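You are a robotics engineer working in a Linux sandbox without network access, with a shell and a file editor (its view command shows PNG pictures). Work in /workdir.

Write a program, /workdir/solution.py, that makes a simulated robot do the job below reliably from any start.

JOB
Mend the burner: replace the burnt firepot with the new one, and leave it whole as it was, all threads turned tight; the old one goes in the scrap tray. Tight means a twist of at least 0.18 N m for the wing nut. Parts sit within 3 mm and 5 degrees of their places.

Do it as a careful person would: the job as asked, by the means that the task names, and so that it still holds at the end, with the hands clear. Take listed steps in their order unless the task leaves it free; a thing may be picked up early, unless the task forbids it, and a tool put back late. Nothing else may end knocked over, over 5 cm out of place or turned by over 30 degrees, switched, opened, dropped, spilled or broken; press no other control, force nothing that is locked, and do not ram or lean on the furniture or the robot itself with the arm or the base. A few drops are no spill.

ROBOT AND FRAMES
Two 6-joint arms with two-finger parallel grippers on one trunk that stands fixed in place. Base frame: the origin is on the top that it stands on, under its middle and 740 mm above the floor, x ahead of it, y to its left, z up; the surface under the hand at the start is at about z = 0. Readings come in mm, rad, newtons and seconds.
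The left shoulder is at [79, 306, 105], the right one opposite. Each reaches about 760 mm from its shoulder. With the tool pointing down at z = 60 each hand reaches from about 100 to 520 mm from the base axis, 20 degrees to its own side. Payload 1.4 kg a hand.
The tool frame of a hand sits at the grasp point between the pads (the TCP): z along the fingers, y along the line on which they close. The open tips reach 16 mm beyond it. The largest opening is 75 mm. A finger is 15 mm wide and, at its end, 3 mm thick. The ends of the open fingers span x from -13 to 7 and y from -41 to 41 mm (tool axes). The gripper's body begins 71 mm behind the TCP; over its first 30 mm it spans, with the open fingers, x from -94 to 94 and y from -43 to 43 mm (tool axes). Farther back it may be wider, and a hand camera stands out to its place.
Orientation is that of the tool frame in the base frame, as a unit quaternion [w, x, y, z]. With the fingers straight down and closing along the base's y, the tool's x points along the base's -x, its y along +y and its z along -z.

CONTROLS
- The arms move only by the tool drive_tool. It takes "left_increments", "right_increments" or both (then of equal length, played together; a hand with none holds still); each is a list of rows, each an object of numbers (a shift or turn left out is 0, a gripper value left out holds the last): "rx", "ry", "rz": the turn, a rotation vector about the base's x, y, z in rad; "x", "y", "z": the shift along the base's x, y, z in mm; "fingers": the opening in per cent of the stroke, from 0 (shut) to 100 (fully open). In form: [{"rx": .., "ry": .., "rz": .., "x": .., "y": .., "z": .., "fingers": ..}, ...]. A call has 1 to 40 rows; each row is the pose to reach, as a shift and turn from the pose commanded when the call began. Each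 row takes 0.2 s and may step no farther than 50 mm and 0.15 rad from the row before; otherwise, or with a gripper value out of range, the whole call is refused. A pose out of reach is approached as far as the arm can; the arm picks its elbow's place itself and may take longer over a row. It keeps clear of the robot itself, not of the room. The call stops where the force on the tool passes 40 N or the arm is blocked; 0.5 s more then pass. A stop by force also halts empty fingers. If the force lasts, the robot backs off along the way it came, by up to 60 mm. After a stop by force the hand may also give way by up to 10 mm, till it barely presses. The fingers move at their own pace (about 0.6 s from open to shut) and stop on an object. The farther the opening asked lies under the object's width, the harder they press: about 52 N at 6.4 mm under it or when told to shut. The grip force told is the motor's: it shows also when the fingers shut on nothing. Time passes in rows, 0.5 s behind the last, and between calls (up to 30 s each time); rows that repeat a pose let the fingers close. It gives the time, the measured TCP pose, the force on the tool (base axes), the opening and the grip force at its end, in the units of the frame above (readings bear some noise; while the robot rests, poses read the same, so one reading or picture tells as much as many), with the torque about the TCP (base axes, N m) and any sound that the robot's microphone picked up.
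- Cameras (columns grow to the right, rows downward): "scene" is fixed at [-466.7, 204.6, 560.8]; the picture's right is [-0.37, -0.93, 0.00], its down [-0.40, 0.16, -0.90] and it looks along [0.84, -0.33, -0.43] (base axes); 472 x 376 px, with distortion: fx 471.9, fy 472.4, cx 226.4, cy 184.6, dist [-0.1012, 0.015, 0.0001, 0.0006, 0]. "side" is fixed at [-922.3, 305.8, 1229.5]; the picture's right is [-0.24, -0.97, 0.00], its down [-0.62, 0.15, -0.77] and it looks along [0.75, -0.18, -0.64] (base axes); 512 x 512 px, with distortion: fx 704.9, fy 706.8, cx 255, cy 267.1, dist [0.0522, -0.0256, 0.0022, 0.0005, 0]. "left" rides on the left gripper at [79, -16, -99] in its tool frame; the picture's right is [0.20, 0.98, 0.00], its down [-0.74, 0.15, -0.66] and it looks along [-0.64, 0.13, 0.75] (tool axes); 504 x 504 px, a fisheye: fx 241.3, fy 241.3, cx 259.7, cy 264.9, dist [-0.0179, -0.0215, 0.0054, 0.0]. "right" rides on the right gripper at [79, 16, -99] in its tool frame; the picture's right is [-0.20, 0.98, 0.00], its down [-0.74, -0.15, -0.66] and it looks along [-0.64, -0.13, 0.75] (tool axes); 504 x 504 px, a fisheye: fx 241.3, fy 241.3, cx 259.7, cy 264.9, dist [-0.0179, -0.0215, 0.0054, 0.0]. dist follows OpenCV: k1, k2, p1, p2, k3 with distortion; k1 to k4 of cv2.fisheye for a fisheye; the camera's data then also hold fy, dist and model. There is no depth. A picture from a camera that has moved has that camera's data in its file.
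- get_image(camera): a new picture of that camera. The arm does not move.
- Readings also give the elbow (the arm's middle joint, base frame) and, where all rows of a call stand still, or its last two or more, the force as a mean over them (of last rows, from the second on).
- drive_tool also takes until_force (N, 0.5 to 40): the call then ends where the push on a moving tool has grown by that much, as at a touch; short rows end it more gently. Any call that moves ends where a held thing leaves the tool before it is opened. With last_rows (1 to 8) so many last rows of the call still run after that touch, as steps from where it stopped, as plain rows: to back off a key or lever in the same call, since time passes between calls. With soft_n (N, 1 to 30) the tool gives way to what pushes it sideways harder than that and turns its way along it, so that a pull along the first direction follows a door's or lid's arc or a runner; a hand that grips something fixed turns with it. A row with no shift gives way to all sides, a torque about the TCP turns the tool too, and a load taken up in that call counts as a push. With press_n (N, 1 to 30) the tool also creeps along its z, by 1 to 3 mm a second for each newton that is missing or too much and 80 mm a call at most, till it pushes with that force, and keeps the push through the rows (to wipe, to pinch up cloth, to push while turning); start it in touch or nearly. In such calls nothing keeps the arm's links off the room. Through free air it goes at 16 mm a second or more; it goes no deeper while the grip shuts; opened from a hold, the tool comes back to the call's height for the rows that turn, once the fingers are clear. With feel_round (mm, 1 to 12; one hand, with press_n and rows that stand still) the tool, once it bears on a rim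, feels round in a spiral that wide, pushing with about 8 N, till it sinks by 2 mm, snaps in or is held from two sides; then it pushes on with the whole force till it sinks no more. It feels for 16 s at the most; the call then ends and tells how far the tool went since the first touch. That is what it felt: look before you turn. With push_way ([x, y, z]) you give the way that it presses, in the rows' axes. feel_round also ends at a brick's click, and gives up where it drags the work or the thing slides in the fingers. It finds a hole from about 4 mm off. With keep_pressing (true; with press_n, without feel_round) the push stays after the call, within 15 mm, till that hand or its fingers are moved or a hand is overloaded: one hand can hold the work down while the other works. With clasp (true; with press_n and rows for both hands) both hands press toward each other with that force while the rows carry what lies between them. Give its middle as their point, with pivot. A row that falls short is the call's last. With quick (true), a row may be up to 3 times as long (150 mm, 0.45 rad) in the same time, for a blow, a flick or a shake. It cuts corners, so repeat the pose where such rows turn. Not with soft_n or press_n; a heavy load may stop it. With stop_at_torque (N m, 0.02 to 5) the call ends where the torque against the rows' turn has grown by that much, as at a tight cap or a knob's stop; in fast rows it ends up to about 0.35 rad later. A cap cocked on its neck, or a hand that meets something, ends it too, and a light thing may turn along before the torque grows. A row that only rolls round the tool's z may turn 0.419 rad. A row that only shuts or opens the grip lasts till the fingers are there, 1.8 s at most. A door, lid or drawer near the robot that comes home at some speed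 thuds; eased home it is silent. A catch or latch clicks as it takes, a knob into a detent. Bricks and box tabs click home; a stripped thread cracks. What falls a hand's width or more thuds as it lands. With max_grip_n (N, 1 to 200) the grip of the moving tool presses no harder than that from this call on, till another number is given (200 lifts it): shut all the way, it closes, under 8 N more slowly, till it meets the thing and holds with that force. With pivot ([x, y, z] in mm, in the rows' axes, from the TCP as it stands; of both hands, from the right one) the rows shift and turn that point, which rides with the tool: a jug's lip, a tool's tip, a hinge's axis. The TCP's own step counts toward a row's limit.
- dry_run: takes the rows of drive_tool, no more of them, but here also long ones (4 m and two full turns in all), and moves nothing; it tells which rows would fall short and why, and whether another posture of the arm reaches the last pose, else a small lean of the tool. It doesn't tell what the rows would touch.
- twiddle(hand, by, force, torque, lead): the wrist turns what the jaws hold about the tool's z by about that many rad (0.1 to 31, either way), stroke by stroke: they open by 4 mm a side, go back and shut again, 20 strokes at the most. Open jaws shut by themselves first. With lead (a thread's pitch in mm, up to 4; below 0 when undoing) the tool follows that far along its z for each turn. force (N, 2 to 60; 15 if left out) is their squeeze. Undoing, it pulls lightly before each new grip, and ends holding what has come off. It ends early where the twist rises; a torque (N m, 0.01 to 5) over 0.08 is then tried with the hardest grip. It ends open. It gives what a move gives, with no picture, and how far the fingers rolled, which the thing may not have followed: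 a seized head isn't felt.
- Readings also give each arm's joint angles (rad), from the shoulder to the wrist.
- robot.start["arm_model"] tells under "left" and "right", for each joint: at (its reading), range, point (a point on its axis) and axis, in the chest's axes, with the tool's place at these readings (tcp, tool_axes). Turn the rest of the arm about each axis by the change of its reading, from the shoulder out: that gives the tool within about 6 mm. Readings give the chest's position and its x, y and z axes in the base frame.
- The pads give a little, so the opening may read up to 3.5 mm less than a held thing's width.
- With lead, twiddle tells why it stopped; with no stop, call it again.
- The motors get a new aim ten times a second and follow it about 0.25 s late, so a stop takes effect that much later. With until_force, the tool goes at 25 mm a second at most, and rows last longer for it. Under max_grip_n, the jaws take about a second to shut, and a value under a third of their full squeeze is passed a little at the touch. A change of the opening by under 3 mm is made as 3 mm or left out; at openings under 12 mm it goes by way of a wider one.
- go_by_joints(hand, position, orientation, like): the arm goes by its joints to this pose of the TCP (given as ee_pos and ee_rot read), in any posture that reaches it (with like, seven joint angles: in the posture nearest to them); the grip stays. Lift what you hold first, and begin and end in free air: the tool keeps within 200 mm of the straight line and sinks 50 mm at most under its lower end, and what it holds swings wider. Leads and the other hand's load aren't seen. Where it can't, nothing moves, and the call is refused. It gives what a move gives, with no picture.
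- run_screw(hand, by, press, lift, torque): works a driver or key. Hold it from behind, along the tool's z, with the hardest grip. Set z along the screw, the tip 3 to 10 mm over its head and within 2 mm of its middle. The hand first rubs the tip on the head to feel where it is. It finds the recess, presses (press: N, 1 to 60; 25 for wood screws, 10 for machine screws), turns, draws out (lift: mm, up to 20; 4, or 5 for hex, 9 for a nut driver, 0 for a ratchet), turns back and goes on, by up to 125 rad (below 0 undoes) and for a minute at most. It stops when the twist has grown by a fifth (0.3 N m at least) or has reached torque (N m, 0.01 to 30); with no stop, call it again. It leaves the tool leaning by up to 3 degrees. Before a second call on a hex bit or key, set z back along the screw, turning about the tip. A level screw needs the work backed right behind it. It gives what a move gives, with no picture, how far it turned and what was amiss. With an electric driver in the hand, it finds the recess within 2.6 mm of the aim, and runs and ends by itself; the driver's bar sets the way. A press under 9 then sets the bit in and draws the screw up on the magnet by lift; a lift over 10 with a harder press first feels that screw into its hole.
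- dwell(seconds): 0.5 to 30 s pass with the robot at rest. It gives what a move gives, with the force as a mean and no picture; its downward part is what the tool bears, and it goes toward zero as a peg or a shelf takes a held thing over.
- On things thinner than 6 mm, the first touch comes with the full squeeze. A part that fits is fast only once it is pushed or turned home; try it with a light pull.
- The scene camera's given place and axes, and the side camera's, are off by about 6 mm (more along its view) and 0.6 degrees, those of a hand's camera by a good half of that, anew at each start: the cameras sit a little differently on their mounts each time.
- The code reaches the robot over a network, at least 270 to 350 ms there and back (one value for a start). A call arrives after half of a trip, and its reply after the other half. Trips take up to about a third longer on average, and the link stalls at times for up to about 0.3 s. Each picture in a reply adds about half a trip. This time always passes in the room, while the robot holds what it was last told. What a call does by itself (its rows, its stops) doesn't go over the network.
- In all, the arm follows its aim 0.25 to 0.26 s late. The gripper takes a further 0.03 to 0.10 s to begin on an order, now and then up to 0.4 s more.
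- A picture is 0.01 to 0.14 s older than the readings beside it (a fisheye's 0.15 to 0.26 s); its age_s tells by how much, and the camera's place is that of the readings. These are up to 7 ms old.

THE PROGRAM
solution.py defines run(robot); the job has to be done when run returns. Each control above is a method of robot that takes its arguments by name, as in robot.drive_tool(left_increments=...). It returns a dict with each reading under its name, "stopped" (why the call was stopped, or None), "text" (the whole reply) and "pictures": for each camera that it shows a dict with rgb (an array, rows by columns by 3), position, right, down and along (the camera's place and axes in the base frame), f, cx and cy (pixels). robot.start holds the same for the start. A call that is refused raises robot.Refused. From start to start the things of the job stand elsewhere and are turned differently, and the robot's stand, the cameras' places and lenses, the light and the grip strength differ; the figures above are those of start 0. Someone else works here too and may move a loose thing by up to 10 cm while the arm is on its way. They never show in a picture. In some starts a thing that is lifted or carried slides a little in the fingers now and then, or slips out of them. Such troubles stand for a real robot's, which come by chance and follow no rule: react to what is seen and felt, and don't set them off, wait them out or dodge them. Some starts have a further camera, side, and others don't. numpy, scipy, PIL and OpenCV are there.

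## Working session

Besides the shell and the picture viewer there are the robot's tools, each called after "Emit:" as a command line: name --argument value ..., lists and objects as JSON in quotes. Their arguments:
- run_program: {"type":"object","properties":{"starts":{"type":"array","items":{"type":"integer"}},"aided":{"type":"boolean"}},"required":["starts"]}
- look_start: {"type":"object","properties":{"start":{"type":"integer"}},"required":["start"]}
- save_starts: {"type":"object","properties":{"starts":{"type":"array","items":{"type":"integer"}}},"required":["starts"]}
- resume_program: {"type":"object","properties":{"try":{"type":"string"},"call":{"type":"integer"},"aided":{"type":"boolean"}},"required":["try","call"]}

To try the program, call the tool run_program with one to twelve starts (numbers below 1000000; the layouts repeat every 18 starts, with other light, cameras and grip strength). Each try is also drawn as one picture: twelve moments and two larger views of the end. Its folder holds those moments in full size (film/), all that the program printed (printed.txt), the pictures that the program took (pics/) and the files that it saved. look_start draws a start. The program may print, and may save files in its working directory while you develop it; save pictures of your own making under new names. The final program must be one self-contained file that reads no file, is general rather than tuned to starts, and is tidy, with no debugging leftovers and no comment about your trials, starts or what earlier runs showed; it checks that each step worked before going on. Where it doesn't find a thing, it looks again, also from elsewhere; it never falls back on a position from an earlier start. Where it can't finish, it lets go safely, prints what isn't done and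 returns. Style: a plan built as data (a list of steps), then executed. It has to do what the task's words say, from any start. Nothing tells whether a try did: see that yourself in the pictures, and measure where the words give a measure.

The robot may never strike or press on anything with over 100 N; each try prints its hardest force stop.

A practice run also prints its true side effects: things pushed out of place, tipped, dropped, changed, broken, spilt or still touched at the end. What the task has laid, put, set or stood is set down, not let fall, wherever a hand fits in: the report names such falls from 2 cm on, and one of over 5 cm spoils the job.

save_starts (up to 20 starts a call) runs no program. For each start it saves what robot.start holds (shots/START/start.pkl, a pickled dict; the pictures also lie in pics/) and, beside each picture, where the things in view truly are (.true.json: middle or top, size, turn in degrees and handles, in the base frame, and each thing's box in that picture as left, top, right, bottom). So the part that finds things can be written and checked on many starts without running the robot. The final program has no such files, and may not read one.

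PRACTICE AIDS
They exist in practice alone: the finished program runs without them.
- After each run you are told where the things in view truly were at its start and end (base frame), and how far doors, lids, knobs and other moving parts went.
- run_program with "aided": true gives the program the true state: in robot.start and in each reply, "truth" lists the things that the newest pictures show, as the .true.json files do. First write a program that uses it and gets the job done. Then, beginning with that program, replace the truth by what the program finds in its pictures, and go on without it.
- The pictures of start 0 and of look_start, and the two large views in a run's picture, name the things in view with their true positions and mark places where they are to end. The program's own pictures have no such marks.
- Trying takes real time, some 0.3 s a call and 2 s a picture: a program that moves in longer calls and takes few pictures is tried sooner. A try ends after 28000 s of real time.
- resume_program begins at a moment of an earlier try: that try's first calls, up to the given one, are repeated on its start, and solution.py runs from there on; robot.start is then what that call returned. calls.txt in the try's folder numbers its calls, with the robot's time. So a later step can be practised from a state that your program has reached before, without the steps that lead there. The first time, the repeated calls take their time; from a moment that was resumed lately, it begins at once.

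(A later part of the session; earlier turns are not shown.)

```bash
cd /workdir && cat src/f_*.py
```

```text
# ---------------------------------------------------------------- the things and the ways to hold them

# Where the pads meet and the line on which they close, in the thing's frame; the gap that the thing gives there;
# the opening that clears it; the tool's leans about that line, in degrees.
Hold = namedtuple("Hold", "point across width opening leans")

# A way to lie: the thing's tilt about its x and y, its hold then, and the tilt from which it rolls on toward standing.
Lie = namedtuple("Lie", "tilt hold release")

# The tool's pose in a thing's frame, with the hold that it makes.
Grasp = namedtuple("Grasp", "pose hold")

TWIST = np.radians(15)
STEEP = (0, 12, 24, 32, 36, 39, 42, 45)
POT_WALLS = Hold((0, 0, 44), (0, 1, 0), 53.7, 75, (0, 8, 16, 24, 33, 42, 50, 55, 59, 62))
POT_LIES = [Lie((0, 0), POT_WALLS, None),
            Lie((95, 0), Hold((0, 19, 30), (0, 0, 1), 60, 75, (0, 12, 24)), (26, 0)),
            Lie((0, 95), POT_WALLS, (0, 10)),
            Lie((0, 180), POT_WALLS, (0, 100))]
BAR_LIES = [Lie((0, 0), Hold((0, 0, 13.5), (0, 1, 0), 25.5, 53, (0, 8, 16, 24)), None),
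            Lie((97, 0), Hold((0, 4, 10), (0, 0, 1), 20, 34, (0, 12, 24)), (45, 0)),
            Lie((180, 0), Hold((0, 0, 1), (0, 1, 0), 27.5, 41, (0, 12, 24)), (122, 0))]
NUT_WINGS = Hold((0, 0, 15.5), (1, 0, 0), 37, 54, STEEP)
NUT_LIES = [Lie((0, 0), Hold((0, 0, 8.3), (np.sin(TWIST), np.cos(TWIST), 0), 13.5, 41, (0, 4, 8, 12, 16)), None),
            Lie((88, 0), NUT_WINGS, (12, 0)),
            Lie((116, 0), NUT_WINGS, (28, 0)),
            Lie((180, 0), NUT_WINGS, (116, 0))]


def tilted(tilt):
    return turn(np.radians([*tilt, 0]))


class Thing:
    """Something that lies about, or is carried by a holder: a hand or another thing.

    patch is the length, width and height of the top by which it is picked out from the table.
    A part also has its ways to lie, standing first, and the rise by which the fingers clear it."""

    def __init__(self, name, shape, belief, patch=None, lies=(), rise=0.0, red=False, margin=0.0):
        self.name, self.shape, self.belief = name, shape, belief
        self.patch, self.lies, self.rise, self.red, self.margin = patch, lies, rise, red, margin
        self.part = belief.add(np.zeros(6))
        self.corners = np.vstack(shape.corners)
        self.low, self.high = self.corners.min(0), self.corners.max(0)
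        self.middle = (self.low + self.high) / 2
        sides = [np.linspace(a, b, int((b - a) / 24) + 2) for a, b in zip(self.low + 2, self.high - 2)]
        self.points = np.array(list(itertools.product(*sides)))
        self.colours = []
        self.lie = lies[0] if lies else None
        self.set(None, np.eye(4))
        self.found = False

    def set(self, holder, pose, shift=0.0, tilt=0.0):
        """Note that it now has this pose in the holder's frame (None: the base's), give or take mm and degrees."""
        self.holder, self.found, self.seen_from = holder, True, None
        self.anchor = frame(PAD * UP if isinstance(holder, Hand) else pose[:3, 3])
        self.offset = inv(self.anchor) @ pose
        self.slack = np.sqrt(np.diag(doubt(shift, tilt)))
        self.belief.fade(self.part, 0.0, self.slack)

    def lose(self):
        """Keep its pose only as the last one known."""
        self.set(None, self.pose)
        self.found = False

    def loosen(self, shift, tilt):
        """Grow less sure of its pose, along and about the holder's axes."""
        self.belief.loosen(self.part, doubt(shift, tilt))

    def pose_at(self, mean):
        pose = nudged(self.anchor, mean[self.part]) @ self.offset
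        return self.holder.pose_at(mean) @ pose if self.holder else pose

    @property
    def pose(self):
        return self.pose_at(self.belief.mean)

    @property
    def local(self):
        """Its pose in the frame of its holder."""
        return nudged(self.anchor, self.belief.mean[self.part]) @ self.offset

    @property
    def place(self):
        return carry(self.pose, self.middle)

    @property
    def known(self):
        return self.holder.known if isinstance(self.holder, Thing) else self.found

    @property
    def held(self):
        return isinstance(self.holder, Hand)

    @property
    def standing(self):
        return not self.lies or self.lie is self.lies[0]

    @property
    def grasp(self):
        """The grasp by which a hand holds it."""
        return Grasp(inv(self.local), self.lie.hold)

    def resting(self, tilt):
        """Its pose at this tilt, touching the table under the origin."""
        axes = tilted(tilt)
        return frame([*-(axes @ self.middle)[:2], -(self.corners @ axes[2]).min()], axes)

    def grasps(self, lie):
        """The grasps, each with a cost, for this way to lie; the fingertips keep off what it lies on."""
        hold, up = lie.hold, tilted(lie.tilt)[2]
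        leans = np.radians(np.unique(np.r_[hold.leans, np.negative(hold.leans)]))
        for across, lean in itertools.product(np.outer([1, -1], hold.across), leans):
            along = turn(across * lean) @ unit(across * (up @ across) - up)
            for shift in (0, -22, 22) if hold is POT_WALLS and abs(lean) > 0.9 else (0,):
                pose = frame(hold.point - PAD * along + [shift, 0, 0], np.c_[np.cross(across, along), across, along])
                tips = carry(pose, finger_balls(hold.opening)[:, :3]) @ up
                lift = max((self.corners @ up).min() + 0.8 - tips.min(), 0)
                if lift < 6:
                    yield 3.5 * abs(lean) / leans[-1] + abs(shift) / 10, Grasp(frame(lift * up) @ pose, hold)

    def load(self, offset):
        """Balls that cover it in the tool's frame."""
        return np.c_[carry(offset, self.points), np.full(len(self.points), 3.0)]

    def distance(self, points):
        """About how far these points lie from it."""
        local = carry(inv(self.pose), points).astype(np.float32)
        outside = np.linalg.norm(np.maximum(np.maximum(self.low - local, local - self.high), 0), axis=-1)
        close = outside < 110
        inner = [(local[close] @ planes[:, :3].T + planes[:, 3]).max(-1) for planes in self.shape.solids]
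        outside[close] = np.where(outside[close] > 0, np.maximum(np.min(inner, 0), outside[close]), np.min(inner, 0))
        return outside - self.margin


# ---------------------------------------------------------------- the room between the things

def high_posture(swing, roll=0.0, shoulder=-0.1):
    """The hand well above all things, leaning outward."""
    return np.array([swing, shoulder, -0.55 - shoulder, -0.08, 0.0, roll])


def over_table(tool, opening):
    """How far the gripper's body, and the fingers, keep off the table at this pose."""
    return [(carry(tool, balls[:, :3])[:, 2] - balls[:, 3]).min()
            for balls in (ARM_BALLS[ARM_BALLS[:, 0] == 6, 1:], finger_balls(opening))]


class Room:
    """Finds ways for the arms past the things and past each other."""

    def __init__(self, hands, things):
        self.hands, self.things = hands, things
        self.random = np.random.default_rng(0)

    def other(self, hand):
        return self.hands[hand is self.hands[0]]

    def rest(self, hand):
        return high_posture(0.15 * np.sign(hand.linkage.foot[1, 3]), shoulder=-0.35)

    def obstacles(self, but=()):
        return [thing for thing in self.things if thing.known and not thing.held and thing not in but]

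    def gaps(self, hand, middles, radii, things, parked=True):
        """How far each ball of a hand keeps from these things, from the other arm and from its own."""
        other = self.other(hand)
        theirs, sizes = (part[1:len(ARM_BALLS) + 4:2] for part in other.balls(self.rest(other) if parked else other.angles))
        gaps = (np.linalg.norm(middles[..., None, :] - theirs, axis=-1) - sizes).min(-1) - 25
        for thing in things:
            gaps[..., 2:] = np.minimum(gaps[..., 2:], thing.distance(middles[..., 2:, :]))
        own = np.linalg.norm(middles[..., 13:, None, :] - middles[..., None, :4, :], axis=-1) - radii[:4]
        gaps[..., 13:] = np.minimum(gaps[..., 13:], own.min(-1))
        return gaps - radii

    def clearance(self, hand, angles, parked=True):
        """At each posture, the least gap to anything, and the least height over the table."""
        middles, radii = hand.balls(angles, load=hand.burden)
        heights = (middles[..., 2:, 2] - radii[2:]).min(-1)
        return np.minimum(self.gaps(hand, middles, radii, self.obstacles(), parked).min(-1), heights), heights

    def effort(self, hand, poses, opening, thing, support=None, load=None):
        """How awkward it is to work on a thing at these tool poses; infinite where one is out of reach or blocked.

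        The fingers may come close to the table, to the support and to what is on that."""
        postures, room = [], np.inf
        for pose in poses:
            angles, left = hand.solve(pose)
            if left < 0.015:
                return np.inf
            postures.append(angles)
            room = min(room, left)
        near = [other for other in self.obstacles([thing]) if support and support in (other, other.holder)]
        middles, radii = hand.balls(np.array(postures), opening, load)
        wide = self.gaps(hand, middles, radii, self.obstacles(near + [thing])).min(0)
        close = np.min([middles[..., 2]] + [other.distance(middles) for other in near], (0, 1)) - radii
        arm, fingers = slice(2, len(ARM_BALLS)), slice(len(ARM_BALLS), len(ARM_BALLS) + 2 * len(FINGER_BALLS))
        gap = min(wide.min(), close[arm].min())
        if gap < -8 or min(wide[fingers].min(), close[fingers].min()) < -1.5:
            return np.inf
        return 25 * max(0.1 - room, 0) + (max(22 - gap, 0) / 9) ** 2

    def way(self, hand, goal, parked=True):
        """Postures from here to the goal, joined by even turns of the joints, and the least gap on the way."""
        origin = hand.angles
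        shares = np.linspace(0, 1, 17)[1:, None]

        def judge(vias):
            ends = np.concatenate([np.tile(origin, (len(vias), 1, 1)), vias, np.tile(goal, (len(vias), 1, 1))], 1)
            steps = np.diff(ends, axis=1)
            gaps, heights = self.clearance(hand, ends[:, :-1, None] + steps[:, :, None] * shares, parked)
            lengths = np.linalg.norm(steps * [350, 350, 300, 220, 150, 80], axis=-1)
            risks = (np.maximum(28 - gaps, 0) / 9) ** 3 + np.maximum(75 - heights, 0) / 30
            costs = (lengths * (1 + risks.mean(-1))).sum(-1)
            best = costs.argmin()
            return vias[best], costs[best], gaps[best].min()

        def lifted(angles, height):
            return hand.solve(hand.leaning(raised(hand.pose_at(hand.belief.mean, angles), height)))[0]

        direct = np.linspace(origin, goal, 4)[1:3]
        seeds = [direct] + [[lifted(origin, a), lifted(goal, b)] for a, b in itertools.product((15, 50, 120), repeat=2)]
        seeds += [[high_posture(q[0], q[5], shoulder) for q in (origin, goal)] for shoulder in (-0.1, -0.5)]
        limits = hand.linkage.low + 0.04, hand.linkage.high - 0.04
        vias, cost, gap = judge(np.clip(seeds, *limits))
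        enough = min(20, self.clearance(hand, np.array([origin, goal]), parked)[0].min() - 1)
        for spread in (0.3, 0.2, 0.2, 0.1, 0.1, 0.05):
            if gap > enough:
                break
            tries = vias + self.random.normal(0, spread, (40, 2, 6)) * self.random.random((40, 2, 1)) * [1, 1, 1, 1, 0.6, 2]
            tries[0] = vias
            vias, cost, gap = judge(np.clip(tries, *limits))
        if gap < min(0, enough) - 6:
            raise Trouble("there is no free way for the %s arm" % hand.side)
        return ([] if np.abs(vias - direct).max() < 0.03 else list(vias)) + [goal], gap

    def travel(self, hand, goal, opening=None, parked=True):
        """Move a hand to a posture, after the other one has gone to its rest."""
        if parked:
            self.settle(self.other(hand))
        if opening is not None and abs(opening - hand.opening) > 1:
            hand.grip(opening)
        postures = self.way(hand, goal, parked)[0]
        pace = (26.0, 0.14) if hand.load else (42.0, 0.25)
        goals = [g for a, b in zip([hand.angles] + postures, postures) for g in hand.arc(a, b, *pace)]
        hand.go(goals, quick=hand.load is None)

    def settle(self, hand):
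        """Bring a hand to its rest."""
        if np.abs(hand.angles - self.rest(hand)).max() > 0.08:
            self.travel(hand, self.rest(hand), parked=False)
```

```bash
cd /workdir && cat src/g_*.py
```

```text
# ---------------------------------------------------------------- finding the things

TABLE_SPAN, CELL = np.array([[0.0, -760.0], [920.0, 760.0]]), 8.0
HUES = (36, 32, 18)


def ramp(values, zero, one):
    return np.clip((values - zero) / (one - zero), 0, 1)


def colours(picture):
    """For each pixel, how much it looks like the yellow table and like the red tray; and its hue beside the table's."""
    if not hasattr(picture, "classes"):
        r, g, b = np.moveaxis(np.log(cv2.GaussianBlur(picture.rgb.astype(np.float32), (0, 0), 0.9) + 6), -1, 0)
        warm, yellow = r - g, g - b
        likely = (warm > 0) & (warm < 0.4) & (yellow > 0.25) & (g > 4)
        w, y, lit = [np.median(v[likely]) for v in (warm, yellow, g)] if likely.sum() > 500 else (0.2, 0.5, 5.0)
        table = ramp(yellow, 0.5 * y, 0.7 * y) * ramp(abs(warm - w), 0.25, 0.15) * ramp(g - lit, -1.5, -1.1)
        hues = np.dstack([(warm - w + 0.8) / 0.06, (yellow - y + 1.2) / 0.08, (g - lit + 3.4) / 0.25])
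        picture.classes = np.dstack([table, ramp(warm - w, 0.3, 0.45)]).astype(np.float32)
        picture.hues = np.ravel_multi_index(np.moveaxis(hues, -1, 0).astype(int), HUES, "clip")
    return picture.classes, picture.hues


def likeness(picture, hues):
    """For each pixel, how much more its hue goes with these hues than with the picture at large."""
    def spread(values):
        return ndimage.gaussian_filter(np.bincount(values, minlength=np.prod(HUES)).reshape(HUES) / len(values), 0.9)

    present = colours(picture)[1]
    own, usual = spread(hues), spread(present[picture.inside(np.dstack(np.indices(present.shape)[::-1]))])
    return (own / (own + 3 * usual + 1e-5)).astype(np.float32).ravel()[present]


def colours_at(picture, camera, points):
    """The two colour classes at points of the base frame, and whether the points are in the picture."""
    pixels = picture.pixels(carry(inv(camera), points))
    table, red = np.moveaxis(sample(colours(picture)[0], pixels), -1, 0)
    return table, red, picture.inside(pixels)


def plane(span, step, height=0.0):
    """A grid of points over a span of x and y."""
    axes = [np.arange(low, high + step / 2, step) for low, high in zip(*span)]
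    return np.stack(np.meshgrid(*axes, [height], indexing="ij"), -1)[:, :, 0]


def stencil(length, width, yaw, step, reach, middle=(0, 0)):
    """A turned rectangle on a grid of this step, with soft edges."""
    reach = step * np.ceil(reach / step)
    local = plane([(-reach, -reach), (reach, reach)], step) @ spin(yaw)
    beyond = (np.abs(local[..., :2] - middle) - [length / 2, width / 2]).max(-1)
    return ramp(beyond, step / 2, -step / 2).astype(np.float32)


def mean_under(layer, weights):
    return cv2.filter2D(layer.astype(np.float32), -1, weights / weights.sum(), borderType=cv2.BORDER_CONSTANT)


def stands_out(picture, thing, pose, screens):
    """How well the thing's top shows at this pose in the camera's frame, with the table all round it."""
    length, width, height = thing.patch
    border = 8 + 0.15 * width
    top = plane(np.outer([-0.4, 0.4], [length, width]), width / 6, height).reshape(-1, 3)
    edge = Shape(border)
    for z in (0, height):
        edge.loop(ring(length + 2 * border, width + 2 * border, border, z, 1))
    eye = inv(pose)[:3, 3]
    around = edge.edges[~thing.shape.hides(eye, 3 * edge.edges[:, :3] - 2 * eye, border / 2), :3]
    points = carry(pose, np.vstack([top, around]))
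    table, red, shown = colours_at(picture, np.eye(4), points)
    right = np.r_[(red if thing.red else 1 - table)[:len(top)], table[len(top):]]
    right = np.where(shown & unhidden(points, screens), right, 0.5)
    return right[:len(top)].mean() * right[len(top):].sum() / max(len(around), 1)


def patches(picture, camera, thing, span):
    """Poses on the table at which the picture shows a patch of about the thing's size amid bare table."""
    length, width, height = thing.patch
    step, border = np.clip(width / 10, 2.5, 8), 8 + 0.15 * width
    top = plane(span, step, height)
    table, red, shown = colours_at(picture, camera, top)
    below, _, shown_below = colours_at(picture, camera, top * [1, 1, 0])
    inner = np.where(shown, red if thing.red else 1 - table, 0.4)
    outer = np.maximum(np.where(shown, table, 0.4), 0.7 * below * shown_below)
    yaws = np.arange(0, np.pi, np.pi / 18 if length > width else np.pi)
    scores = []
    for yaw in yaws:
        own, near, far = (stencil(length + k * border, width + k * border, yaw, step, 0.7 * length + 2 * border)
                          for k in (-0.2, 0.6, 2.6))
        scores.append(mean_under(inner, own) * mean_under(outer, far - near))
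    best = cv2.GaussianBlur(np.max(scores, 0), (0, 0), 1)
    peaks = np.argwhere((best == cv2.dilate(best, np.ones((9, 9)))) & (best > 0.4))
    peaks = sorted(map(tuple, peaks), key=lambda cell: -best[cell])[:30]
    return [flat(*top[cell][:2], yaws[np.argmax([score[cell] for score in scores])]) for cell in peaks]


def on_map(chart, points):
    """The values of a chart of the table at points of the base frame."""
    cells = (points[..., 1::-1] - TABLE_SPAN[0, ::-1]) / CELL
    return sample(np.pad(chart.astype(np.float32), 1), cells + 1)


def bare_table(views):
    """A chart of where some of the views, each a picture and its camera's pose, show the table itself."""
    cells = plane(TABLE_SPAN, CELL)
    seen = [colours_at(picture, camera, cells) for picture, camera in views]
    return np.max([cv2.morphologyEx(table * shown, cv2.MORPH_OPEN, np.ones((3, 3))) for table, _, shown in seen], 0)


def leaflet_pose(views, bare):
    """Where a leaflet best explains what is hidden of the table, and how well."""
    top = np.zeros(bare.shape, np.uint8)
    cv2.fillConvexPoly(top, cv2.convexHull(np.argwhere(bare > 0.5)[:, ::-1].astype(np.int32)), 1)
    card = np.linspace(*LEAFLET_CARD, 11)[1::2]
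    layers = np.zeros((len(card),) + bare.shape)
    for (picture, camera), (layer, (_, height)) in itertools.product(views, zip(layers, card)):
        eye, points = camera[:3, 3], plane(TABLE_SPAN, CELL, height)
        table, _, shown = colours_at(picture, camera, points)
        behind = on_map(top, eye + (points - eye) * eye[2] / max(eye[2] - height, 1))
        layer += shown * ((1 - table) * behind - 2 * table) / len(views)
    length, width = LEAFLET_FOOT
    yaws = np.arange(0, 2 * np.pi, np.pi / 72)
    scores = []
    for yaw in yaws:
        foot, wider = (stencil(length + more, width + more, yaw, CELL, 290) for more in (0, 50))
        scores.append(mean_under(bare, wider - foot) - 4 * mean_under(bare, foot) + 0.2 * sum(
            mean_under(layer, stencil(length, CELL, yaw, CELL, 240, (0, y))) for layer, (y, _) in zip(layers, card)))
    k, i, j = np.unravel_index(np.argmax(scores), np.shape(scores))
    return flat(*(TABLE_SPAN[0] + CELL * np.array([i, j])), yaws[k]), scores[k][i, j]


def filling(thing, count, random):
    """Points strewn through a thing."""
    points = random.uniform(thing.low, thing.high, (20 * count, 3))
    inside = [(points @ planes[:, :3].T + planes[:, 3]).max(1) < 0 for planes in thing.shape.solids]
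    return points[np.any(inside, 0)][:count]


def poses_in_cloud(thing, cloud, corner, step, random):
    """Different poses at which a thing best fills a cloud of evidence: lying flat, or askew. Each has its score."""
    def score(axes, middles):
        cells = (middles[:, None] + body @ axes.transpose(0, 2, 1) - corner) / step
        return ndimage.map_coordinates(cloud, np.moveaxis(cells, -1, 0), order=1, cval=-0.4).mean(1)

    def turns(spread):
        return Rotation.from_rotvec(random.normal(0, spread, (count, 3)) * np.where(askew[:, None], 1, UP)).as_matrix()

    count, body = 2400, filling(thing, 70, random) - thing.middle
    askew = np.arange(count) % 2 == 1
    odds = np.maximum(ndimage.gaussian_filter(cloud, 0.2 * thing.high[1] / step + 0.5), 0).ravel() ** 4 + 1e-30
    cells = random.choice(cloud.size, count, p=odds / odds.sum())
    middles = corner + step * np.transpose(np.unravel_index(cells, cloud.shape))
    lies = random.integers(len(thing.lies), size=count)
    axes = turns(0.3) @ [spin(random.uniform(0, 2 * np.pi)) @ tilted(thing.lies[i].tilt) for i in lies]
    scores = score(axes, middles)
    for spread in np.geomspace(1, 0.06, 50):
        tries = turns(0.003 * thing.high[0] * spread) @ axes, middles + random.normal(0, 0.3 * thing.high[0] * spread, (count, 3))
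        new = score(*tries)
        better = new > scores
        axes[better], middles[better], scores[better] = tries[0][better], tries[1][better], new[better]
    found = []
    for kind in np.unique(2 * lies + askew):
        left = np.flatnonzero(2 * lies + askew == kind)
        for _ in range(24):
            if len(left):
                i = left[scores[left].argmax()]
                found.append((scores[i], frame(middles[i] - axes[i] @ thing.middle, axes[i])))
                turned = np.abs(np.einsum("nij,ij->nj", axes[left], axes[i]) * [1, 1, 0]).sum(1)
                turned += np.einsum("ni,i->n", axes[left, :, 2], axes[i, :, 2])
                left = left[(turned < 3 - (6 / thing.high[0]) ** 2) | (np.linalg.norm(middles[left] - middles[i], axis=1) > 15)]
    return found


class Eyes:
    """Draws what is known of the things, and of the hands that look at them, out of pictures."""

    def __init__(self, belief, things):
        self.belief, self.things = belief, things
        self.random = np.random.default_rng(0)

    def scenery(self, picture, thing):
        """The thing's shape with the larger parts on it, and all else that may hide it."""
        shape, back = Shape().add(thing.shape), inv(picture.pose_at(self.belief.mean))
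        screens = [(picture.fingers, inv(picture.hand.mount), 1.5)]
        for other in self.things:
            if other.holder is thing and other.patch[1] > 20:
                shape.add(other.shape, other.local)
            elif other is not thing and other.known:
                screens.append((other.shape, back @ other.pose, -0.3 if other is thing.holder else 1.0))
        return shape, screens

    def view(self, picture, thing):
        """The thing's expected pose in the camera's frame, and how that changes with the belief."""
        def pose_at(mean):
            return inv(picture.pose_at(mean)) @ thing.pose_at(mean)

        parts = np.r_[picture.hand.part, thing.part, thing.holder.part if isinstance(thing.holder, Thing) else []]
        return pose_at(self.belief.mean), self.belief.slope(pose_at, parts.astype(int))

    def expected(self, picture, thing):
        """The best fit near the pose that the thing is believed to have."""
        guess, slope = self.view(picture, thing)
        cover = slope @ self.belief.cover @ slope.T
        spread = np.sqrt(np.diag(cover))
        shape, screens = self.scenery(picture, thing)
        reach = int(np.clip(6 + 700 * spread[:3].max() / norm(guess[:3, 3]), 8, 60))
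        turns = np.arange(1, min(2 * spread[5], np.pi / 2) * thing.high[0] / 5 + 0.5) * 5 / thing.high[0]
        loose = 4 * cover + doubt(1.0, 0.5, thing.high * [0, 0, 0.7])
        guesses = [guess @ flat(0, 0, yaw) for yaw in np.r_[0, turns, -turns]]
        return locate(picture, shape, guesses, loose, screens, reach)

    def elsewhere(self, picture, thing):
        """The best fit among the patches that may be the thing: near its last place, if it had one."""
        camera = picture.pose_at(self.belief.mean)
        span = thing.pose[:2, 3] + np.outer([-1, 1], [150 + thing.high[0]] * 2) if thing.known else TABLE_SPAN
        shape, screens = self.scenery(picture, thing)
        poses = [inv(camera) @ pose for pose in patches(picture, camera, thing, span)]
        scores = [stands_out(picture, thing, pose, screens) for pose in poses]
        turns = np.arange(0, np.pi, np.pi / 10) if thing.patch[0] == thing.patch[1] else [0, 0.08, -0.08]
        loose = doubt([12, 12, 10], [3, 3, 8], (0, 0, thing.patch[2]))
        fits = [locate(picture, shape, [poses[i] @ flat(0, 0, yaw) for yaw in turns], loose, screens, 8)
                for i in np.argsort(scores)[::-1][:3] if scores[i] > 0.45]
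        for fit in fits:
            fit.colour = stands_out(picture, thing, fit.pose, screens)
        return max(fits, key=lambda fit: fit.merit * fit.colour, default=Fit(np.eye(4)))

    def learn(self, picture, thing, fit, rough=0.0):
        guess, slope = self.view(picture, thing)
        noise = 4 * fit.cover + doubt(0.1, 0.05, thing.high * [0, 0, 0.7])
        noise += doubt(rough, 0.2 * rough, inv(fit.pose)[:3, 3])
        self.belief.learn(slope, apart(guess, fit.pose), noise)

    def alike(self, picture, thing, fit):
        """The fit, or its like turned by half a turn, whichever is nearer to the thing's believed pose."""
        guess = self.view(picture, thing)[0]
        if abs(yaw_of(inv(guess) @ fit.pose)) > np.pi / 2:
            half = block_diag(spin(np.pi), spin(np.pi))
            fit.pose, fit.cover = fit.pose @ flat(0, 0, np.pi), half @ fit.cover @ half
        return fit

    def agrees(self, picture, thing, fit):
        guess, slope = self.view(picture, thing)
        return self.belief.surprise(slope, apart(guess, fit.pose), 4 * fit.cover + doubt(3, 1.5)) < 25

    def adopt(self, picture, thing, fit, rough=0.0):
        """Take it that the thing stands on the table where this fit shows it."""
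        pose = picture.pose_at(self.belief.mean) @ fit.pose
        thing.set(None, flat(*pose[:2, 3], yaw_of(pose)), (80, 80, 2.5), (0.3, 0.3, 20))
        self.learn(picture, thing, fit, rough)

    def discover(self, pictures, thing):
        """Search all these pictures for a thing; take the clearest sighting, then all that agree with it."""
        thing.found = False
        sightings = [(self.elsewhere(picture, thing), picture) for picture in pictures]
        for fit, picture in sorted(sightings, key=lambda sighting: -sighting[0].merit):
            if fit.share * fit.colour > 0.52:
                fit = self.alike(picture, thing, fit)
                if not thing.found:
                    self.adopt(picture, thing, fit, 2.0)
                elif self.agrees(picture, thing, fit):
                    self.learn(picture, thing, fit, 2.0)
        return thing.found

    def see(self, picture, thing):
        """Correct what is known of a thing from a new picture; tells whether it shows there."""
        if thing.holder is None:
            place = picture.hand.tool[:3, 3]
            same = thing.seen_from is not None and thing.seen_from[0] is picture.hand
            far = min(norm(place - thing.seen_from[1]) / 250, 1) if same else 1
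            thing.loosen(np.array([1, 1, 0]) * (0.15 + 3 * far), (0, 0, 0.1 + 0.6 * far))
            self.belief.fade(thing.part[2:5], np.exp(-far), thing.slack[2:5])
            thing.seen_from = picture.hand, place
        elif thing.holder is picture.hand:
            thing.loosen((0.3, 0.05, 0.3), (0.1, 1, 0.1))
        fit = self.expected(picture, thing)
        if fit.share < 0.62 and thing.holder is picture.hand:
            thing.loosen((2.5, 0.2, 2.5), (0.3, 6, 0.3))
            fit = max(fit, self.expected(picture, thing), key=lambda fit: fit.merit)
        elif fit.share < 0.62 and thing.holder is None and tilt_of(thing.pose) < 0.1:
            other = self.elsewhere(picture, thing)
            if other.share * other.colour > 0.42 and other.merit > 1.1 * fit.merit:
                fit = self.alike(picture, thing, other)
                if not self.agrees(picture, thing, fit):
                    self.adopt(picture, thing, fit)
                    return True
        shows = fit.share > 0.42 and fit.count > 6 + 0.4 * thing.high[0]
        if shows:
            self.learn(picture, thing, fit)
            for part in self.things:
                if part.lies and thing in (part, part.holder):
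                    self.note_colours(picture, part)
        return shows

    # -- parts that have fallen

    def note_colours(self, picture, part):
        points = carry(inv(picture.pose_at(self.belief.mean)) @ part.pose, filling(part, 150, self.random))
        pixels = picture.pixels(points[unhidden(points, self.scenery(picture, part)[1])])
        columns, rows = np.round(pixels[picture.inside(pixels)]).astype(int).T
        part.colours = [*part.colours[-12:], colours(picture)[1][rows, columns]]

    def evidence(self, pictures, part, points):
        """For each point, how much the pictures speak for the part being there."""
        total = np.zeros(len(points), np.float32)
        views = [carry(inv(picture.pose_at(self.belief.mean)), points) for picture in pictures]
        pixels = [picture.pixels(view) for picture, view in zip(pictures, views)]
        likes = [sample(likeness(picture, np.concatenate(part.colours)), spots) for picture, spots in zip(pictures, pixels)]
        likely = np.max(likes, 0) > 0.3
        for picture, view, spots, like in zip(pictures, views, pixels, likes):
            shown = picture.inside(spots)
            shown[shown & likely] = unhidden(view[shown & likely], self.scenery(picture, part)[1])
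            total += shown * (like - 0.4)
        gaps = [other.distance(points[likely]) for other in self.things if other.known and other is not part and not other.margin]
        total[np.flatnonzero(likely)[np.min(gaps, 0) < -1.5]] = -0.6 * len(pictures)
        return total / len(pictures)

    def track_down(self, pictures, part, reach):
        """Find a part within reach of its last place, however it lies: by its colours, then by its edges."""
        def fits(pose):
            return [locate(picture, part.shape, [inv(camera) @ pose], doubt(4, 3, part.middle), screen, 8, 1)
                    for picture, camera, screen in zip(pictures, cameras, screens)]

        part.found = False
        step = max(reach / 70, 2.0)
        corner = np.r_[part.place[:2] - reach, -6.0]
        cells = np.moveaxis(np.indices((int(2 * reach / step),) * 2 + (int(150 / step),)), 0, -1)
        cloud = self.evidence(pictures, part, corner + step * cells.reshape(-1, 3)).reshape(cells.shape[:3])
        guesses = poses_in_cloud(part, cloud, corner, step, self.random)
        best = max(map(first, guesses))
        cameras = [picture.pose_at(self.belief.mean) for picture in pictures]
        screens = [self.scenery(picture, part)[1] for picture in pictures]
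        poses = []
        for picture, camera, screen in zip(pictures, cameras, screens):
            near = [inv(camera) @ pose for score, pose in guesses if score > best - 0.15]
            poses += [camera @ fit.pose for fit in likely_fits(picture, part.shape, near, doubt(5, 8, part.middle), screen, 8, 8)]
        pose, seen = max(((pose, fits(pose)) for pose in poses), default=(None, []),
                         key=lambda both: sum(fit.merit for fit in both[1]))
        seen = [(picture, fit) for picture, fit in zip(pictures, seen) if fit.share > 0.42]
        if best < 0 or not seen:
            return False
        part.set(None, pose, 15, 15)
        for picture, fit in seen:
            self.learn(picture, part, fit, 1.0)
        part.lie, pose = max(((lie, part.pose @ flat(0, 0, yaw)) for lie in part.lies for yaw in (0, np.pi)),
                             key=lambda both: tilted(both[0].tilt)[2] @ both[1][2, :3])
        if tilt_of(pose) < 0.2 and pose[2, 3] < 10:
            part.set(None, flat(*pose[:2, 3], yaw_of(pose)), (3, 3, 2.5), (0.3, 0.3, 4))
        else:
            part.set(None, pose, 3, 3)
        return True
```

```bash
cd /workdir && sed -n 1,330p src/h_job.py
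```

```text
# ---------------------------------------------------------------- turning a nut

STROKE_OPENING, THREAD_START, TIGHT = 55.0, 93.3, 0.3


class Strokes:
    """A hand's half turns about a stud, between the tool's yaws low and high in the burner's frame."""

    def __init__(self, hand, seat, grasp, low):
        self.hand, self.seat, self.low, self.high = hand, seat, low, low + np.pi
        self.take(grasp)

    def take(self, grasp):
        self.grasp = flat(0, 0, -yaw_of(grasp @ frame(axes=DOWN))) @ grasp

    def pose(self, yaw, height):
        """The tool's pose at this yaw, with the nut's underside at this height."""
        return self.seat.support.pose @ flat(self.seat.x, 0, yaw, height) @ self.grasp

    def sweep(self, yaws, heights, step):
        """Joint goals from the first yaw and height to the second, in turns of at most step."""
        shares = paced(int(abs(yaws[1] - yaws[0]) / step) + 2)
        return [self.hand.solve(self.pose(np.interp(k, (0, 1), yaws), np.interp(k, (0, 1), heights)))[0] for k in shares]

    def swing(self, yaws, height):
        """Open, and go round the nut for a new grip."""
        over = height + 3
        goals = self.sweep(yaws, (over, over), 0.38) + [self.hand.solve(self.pose(yaws[1], height))[0]]
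        self.hand.go(goals, STROKE_OPENING, wait=1, quick=True)

    def comes_up(self, yaw, height):
        """Pull lightly; tells whether the nut comes along."""
        self.hand.go(self.sweep((yaw, yaw), (height, height + 10), 1), free=False)
        return self.hand.tool[2, 3] - self.pose(yaw, height)[2, 3] > 6


# ---------------------------------------------------------------- the job

# A place on a support: x and z there, the poses that fit with a cost for each, and the height at which a thing enters.
Seat = namedtuple("Seat", "support x z poses entry")

# A hand and a grasp with which something can be done, and what that costs.
Way = namedtuple("Way", "cost hand grasp")

# Views over the table, as the arm's swing toward the middle and the hand's roll.
OVERVIEWS = ([(0, 1.92), (0.7, 1.92), (0.7, -1.92), (0, -1.92)],
             [(-0.6, 1.92), (0.35, 1.2), (1.1, 1.92), (1.1, -1.92), (0.35, -1.2), (-0.6, -1.92)])

# Shifts of the aim, in the thing's axes, for one try after another at a close fit.
PECKS = [(0, 0), (0, 0), (1.2, 0), (-1.2, 0), (0, 1.2), (0, -1.2), (2.4, 0), (-2.4, 0)]


def tray_poses():
    """Poses of a pot in the tray, each with a cost: in its middle, or else toward an end or a side."""
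    foot, poses = ring(80, 44, 4, 0), []
    for yaw in np.radians(np.arange(0, 360, 15)):
        play = np.array([62, 47]) - 9 - (foot @ spin(yaw).T).max(0)[:2]
        for shift in np.array(list(itertools.product((0, -1, 1), repeat=2))) * play:
            if not shift.any() or play.min() > -3:
                poses.append((1.5 * abs(np.sin(yaw)) ** 0.5 + 10 * shift.any(), flat(*shift, yaw, TRAY_FLOOR)))
    return sorted(poses, key=first)


class Job:
    """The steps of the plan. Each starts from whatever state things are in, so it can be tried again."""

    def __init__(self, robot):
        belief = Belief()
        self.hands = [Hand(robot, side, belief) for side in ("left", "right")]
        self.things = {thing.name: thing for thing in (
            Thing("burner", base_shape(), belief, (180, 104, BASE_TOP)),
            Thing("old pot", pot_shape(), belief, (88, 52, POT_HEIGHT), POT_LIES, 38),
            Thing("new pot", pot_shape(), belief, (88, 52, POT_HEIGHT), POT_LIES, 38),
            Thing("bar", bar_shape(), belief, (164, 28, 5), BAR_LIES, 22),
            Thing("first nut", nut_shape(), belief, (13, 13, 9), NUT_LIES, 22),
            Thing("second nut", nut_shape(), belief, (13, 13, 9), NUT_LIES, 22),
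            Thing("tray", tray_shape(), belief, (130, 100, 22), red=True),
            Thing("leaflet", leaflet_shape(), belief, margin=18),
            Thing("stand", stand_shape(), belief))}
        self.burner = burner = self.things["burner"]
        self.seats = {
            "pocket": Seat(burner, 0, POT_SEAT, [(0, flat(0, 0, yaw, POT_SEAT)) for yaw in (0, np.pi)], BASE_TOP - POT_SEAT),
            "pillars": Seat(burner, 0, BAR_SEAT, [(3 * yaw, flat(0, 0, yaw, BAR_SEAT)) for yaw in (0, np.pi)],
                            STUD_TOP - BAR_SEAT),
            "first stud": Seat(burner, -STUD_X, NUT_SEAT, None, STUD_TOP - NUT_SEAT),
            "second stud": Seat(burner, STUD_X, NUT_SEAT, None, STUD_TOP - NUT_SEAT),
            "tray": Seat(self.things["tray"], 0, TRAY_FLOOR, tray_poses(), None)}
        for name, seat in (("old pot", "pocket"), ("bar", "pillars"), ("first nut", "first stud"),
                           ("second nut", "second stud")):
            self.things[name].set(burner, flat(self.seats[seat].x, 0, 0, self.seats[seat].z))
        self.things["stand"].set(None, np.eye(4))
        self.room = Room(self.hands, list(self.things.values()))
        self.eyes = Eyes(belief, list(self.things.values()))
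        self.random = np.random.default_rng(0)
        self.free_table = None
        self.busy = None

    # -- looking

    def wake(self):
        """Draw the hands back from the things, and lift them."""
        for hand in self.hands:
            hand.find_mount(hand.frame_picture(hand.robot.start["pictures"][hand.side]))
            foot = hand.linkage.foot[:3, 3]
            away = 120 * unit((foot - hand.tool[:3, 3]) * [1, 1, 0]) + [0, 28 * np.sign(foot[1]), 30]
            hand.go(hand.line(frame(away) @ hand.tool))
        self.rest()

    def rest(self):
        for hand in self.hands:
            self.room.settle(hand)

    def overview(self, views):
        pictures = []
        for hand, (swing, roll) in itertools.product(self.hands, views):
            self.room.travel(hand, high_posture(-swing * np.sign(hand.linkage.foot[1, 3]), roll))
            pictures.append(hand.look())
        return pictures

    def survey(self):
        """Find burner, tray, new pot and leaflet, and chart the free table."""
        pictures, wanted = [], [self.things[name] for name in ("burner", "tray", "new pot")]
        for views in OVERVIEWS:
            pictures += self.overview(views)
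            wanted = [thing for thing in wanted if not self.eyes.discover(pictures, thing)]
            if not wanted:
                break
        else:
            raise Trouble("I can't find the " + " and the ".join(thing.name for thing in wanted))
        views = [(picture, picture.pose_at(self.eyes.belief.mean)) for picture in pictures]
        bare = bare_table(views)
        self.free_table = CELL * cv2.distanceTransform(np.pad(bare > 0.5, 1).astype(np.uint8), cv2.DIST_L2, 5)[1:-1, 1:-1]
        pose, score = leaflet_pose(views, bare)
        if score > 0.45:
            self.things["leaflet"].set(None, pose)

    def watch(self, hand, *things):
        """Take a picture, and learn from it about these things and the hand's load; tells whether they all show."""
        if hand.load and not hand.holds(hand.load):
            raise Trouble("the %s has left the fingers" % hand.load.name)
        picture = hand.look()
        if hand.load:
            self.eyes.see(picture, hand.load)
        return all([self.eyes.see(picture, thing) for thing in things])

    def viewpoints(self, hands, place, height):
        """Up to three postures of one of the hands, from which it sees a place from different sides."""
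        def postures(hand):
            bearing = np.arctan2(*(place - hand.linkage.foot[:3, 3])[1::-1])
            for roll in np.array([1.7, 0, -1.7]) + self.random.uniform(-0.2, 0.2, 3):
                for more, back in ((0, 0), (30, 0), (30, 60), (70, 0), (70, 130), (120, 220)):
                    pose = frame(place + spin(bearing) @ [-back, 0, height + more], spin(bearing + roll) @ DOWN)
                    posture, room = hand.solve(hand.leaning(pose))
                    if room > 0.03 and self.room.clearance(hand, posture)[0] > 25:
                        yield posture, 5 - (more + back) / 100 - abs(np.pi - tilt_of(hand.linkage.tool(posture)))
                        break

        views = {hand: list(postures(hand)) for hand in hands}
        hand = max(hands, key=lambda hand: sum(worth for _, worth in views[hand]) + (hand is self.busy))
        return [(hand, posture) for posture, _ in views[hand]]

    def pictures_of(self, place, height):
        """Pictures of a place from several sides, with the tool this high over it."""
        pictures = []
        for self.busy, posture in self.viewpoints(self.hands, place, height):
            self.room.travel(self.busy, posture, STROKE)
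            pictures.append(self.busy.look())
        return pictures

    def search(self, part):
        """Find a part that has fallen or isn't where it was, and see how it lies."""
        last = part.pose
        pictures = self.pictures_of(part.place * [1, 1, 0], 185)
        for reach in (200, 420):
            if self.eyes.track_down(pictures, part, reach):
                if self.eyes.track_down(self.pictures_of(part.place, 45 + part.rise), part, 50):
                    return
            part.set(None, last)
            part.lose()
            pictures += self.overview(OVERVIEWS[0]) if reach < 400 else []
        raise Trouble("I can't find the " + part.name)

    def look_for(self, hand, thing):
        """Look from several sides round the last place of a thing that wasn't there."""
        for looker in [hand] + [other for other in self.hands if other is not hand and not hand.load]:
            for _, posture in self.viewpoints([looker], thing.place * [1, 1, 0], 185):
                self.room.travel(looker, posture)
                if self.watch(looker, thing):
                    return
        raise Trouble("I can't find the " + thing.name)

    def check(self, hand, thing):
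        """See that a thing is in sight; else look for it, or note that it must be searched for."""
        if not self.watch(hand, thing):
            if thing.lies:
                thing.lose()
            else:
                self.recover()
                self.look_for(hand, thing)
            raise Trouble("the %s wasn't in sight" % thing.name)

    def come_to(self, hand, goal, thing, height, opening=None):
        """Bring a hand this far over goal(), a tool pose that goes with the thing, and see that the thing is there."""
        planned, self.busy = goal(), hand
        self.room.travel(hand, hand.solve(hand.leaning(raised(planned, height)))[0], opening)
        self.check(hand, thing)
        if norm(goal()[:3, 3] - planned[:3, 3]) > 25 or hand.solve(goal())[1] < 0.005:
            raise Trouble("the %s isn't where it was" % thing.name)

    def aim(self, hand, goal, thing, within, looks=3, free=True):
        """Move to goal(), a tool pose that goes with the thing, and trim by pictures till it is this near."""
        for _ in range(looks):
            planned = goal()
            hand.reach(planned, within, free=free)
            self.check(hand, thing)
            if norm(goal()[:3, 3] - planned[:3, 3]) > 15:
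                raise Trouble("the %s isn't where it was" % thing.name)
            if hand.miss(goal()) < 1.2 * within:
                return
        hand.reach(goal(), within, free=free)

    # -- choosing hands, grasps and places

    def effort(self, hand, thing, grasp, pose, support=None, held=False):
        """How awkward it is to take or leave a thing at this pose."""
        tool = pose @ grasp.pose
        return self.room.effort(hand, [tool, withdrawn(tool, thing.rise)], grasp.hold.opening, thing, support,
                                thing.load(inv(grasp.pose)) if held else None)

    def way_in(self, hand, thing, grasp, seat):
        """The least effort with which this grasp serves a seat, and the pose or the strokes that go with it."""
        best = np.inf, None
        if seat.poses:
            for cost, pose in seat.poses:
                if cost < best[0]:
                    cost += self.effort(hand, thing, grasp, seat.support.pose @ pose, seat.support, True)
                    best = min(best, (cost, pose), key=first)
            return best
        outward = carry(seat.support.pose, [seat.x, 0, 0]) - hand.linkage.foot[:3, 3]
        low = np.arctan2(outward[1], outward[0]) - yaw_of(seat.support.pose) - np.pi / 2
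        for shift in (0, -0.2, 0.2, -0.35, 0.35):
            if abs(shift) < best[0]:
                strokes = Strokes(hand, seat, grasp.pose, low + shift)
                poses = [strokes.pose(strokes.low + yaw, z) for yaw in np.linspace(0, np.pi, 9) for z in (seat.z, seat.z + 17)]
                cost = abs(shift) + self.room.effort(hand, poses, STROKE_OPENING, thing, seat.support)
                best = min(best, (cost, strokes), key=first)
        return best

    def ways(self, thing, lie, price=lambda hand, grasp: 0):
        """The ways to hold a thing that lies so, cheapest first, where price tells what comes on top."""
        ways = [Way(cost + (hand is not self.busy) + price(hand, grasp), hand, grasp)
                for hand in self.hands for cost, grasp in thing.grasps(lie)]
        ways = sorted((way for way in ways if way.cost < np.inf), key=first)
        if not ways:
            raise Trouble("no hand reaches the place of the " + thing.name)
        return ways

    def ways_to(self, thing, seat):
        return self.ways(thing, thing.lies[0], lambda hand, grasp: self.way_in(hand, thing, grasp, seat)[0])

    def ways_to_tip(self, thing):
        """The ways to hold a lying thing with which it can be let go a step nearer to standing."""
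        def price(_, grasp):
            body, fingers = over_table(thing.resting(thing.lie.release) @ grasp.pose, grasp.hold.opening)
            return (max(22 - body, 0) / 9) ** 2 + max(-fingers, 0) if body > 0 and fingers > -4.5 else np.inf

        return self.ways(thing, thing.lie, price)

    def best_pick(self, thing, ways, pose, support=None, bound=np.inf):
        """Of these ways, the one in which a thing at this pose is taken best."""
        best = Way(bound, None, None)
        for cost, hand, grasp in ways:
            if cost < best.cost:
                best = min(best, Way(cost + self.effort(hand, thing, grasp, pose, support), hand, grasp), key=first)
        return best

    def free_spot(self, thing, tilt, onward=None):
        """A pose on the free table at which a held thing can be left at this tilt, and then be taken in an onward way."""
        hand, grasp, rest = thing.holder, thing.grasp, thing.resting(tilt)
        body, fingers = over_table(rest @ grasp.pose, grasp.hold.opening)
        if min(body, fingers) < -6.5:
            return None
        rest = raised(rest, max(-fingers, 0))
        size = np.ptp(carry(rest, thing.corners), axis=0)[:2]
        spots = plane([(120, -600), (620, 600)], 25).reshape(-1, 3)
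        spots = spots[on_map(self.free_table, spots) > 30 + size.min() / 2]
        poses = np.array([flat(x, y, yaw) for x, y, _ in spots for yaw in np.arange(0, 2 * np.pi, np.pi / 6)])
        cover = plane([-size / 2, size / 2], size.min() / 2, 10).reshape(-1, 3)
        points = np.einsum("nij,kj->nki", poses[:, :3, :3], cover) + poses[:, None, :3, 3]
        gaps = [other.distance(points) for other in self.room.obstacles() if other.holder is None]
        gaps = np.min(gaps + [on_map(self.free_table, points) + 15], 0).min(1)
        costs = np.linalg.norm(poses[:, :3, 3] - hand.tool[:3, 3], axis=1) / 200 + (np.maximum(100 - gaps, 0) / 35) ** 2
        best, least = None, np.inf
        for i in np.flatnonzero(gaps > 35)[np.argsort(costs[gaps > 35])]:
            if costs[i] + (onward[0].cost if onward else 0) > least:
                break
            cost = costs[i] + self.effort(hand, thing, grasp, poses[i] @ rest, held=True)
            if onward and cost < least:
                way = self.best_pick(thing, onward, poses[i] @ rest, bound=least - cost)
                cost += way.cost if way.hand else np.inf
            if cost < least:
                best, least = poses[i] @ rest, cost
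        return best

    # -- taking and leaving

    def pick(self, thing, way):
        def goal():
            return thing.pose @ way.grasp.pose

        hand, hold, mark = way.hand, way.grasp.hold, thing.holder or thing
        self.come_to(hand, goal, mark, thing.rise + 35, hold.opening)
        self.aim(hand, lambda: withdrawn(goal(), thing.rise), mark, 1.8, looks=2)
        self.aim(hand, goal, mark, 1.1, looks=2, free=over_table(goal(), hold.opening)[1] > 6)
        hand.grip(hold.width + 7)
        hand.grip(0)
        if not hand.holds(thing):
            thing.lose()
            raise Trouble("the fingers missed the " + thing.name)
        self.taken(hand, thing, nudged(way.grasp.pose, apart(goal(), hand.tool) * [1, 0, 1, 0, 1, 0]))
        hand.rise(thing.rise, 8, free=False)
        self.watch(hand)
        hand.rise(25)

    def taken(self, hand, thing, grasp):
        thing.set(hand, inv(grasp), (1.0, 0.3, 1.0), (0.5, 1.5, 8 if thing.lie is NUT_LIES[0] else 0.5))
        hand.load = thing

    def leave(self, thing, place, support, spread):
        """Open, note where the thing now lies, with the tilt that it has at this place, and rise clear of it."""
```

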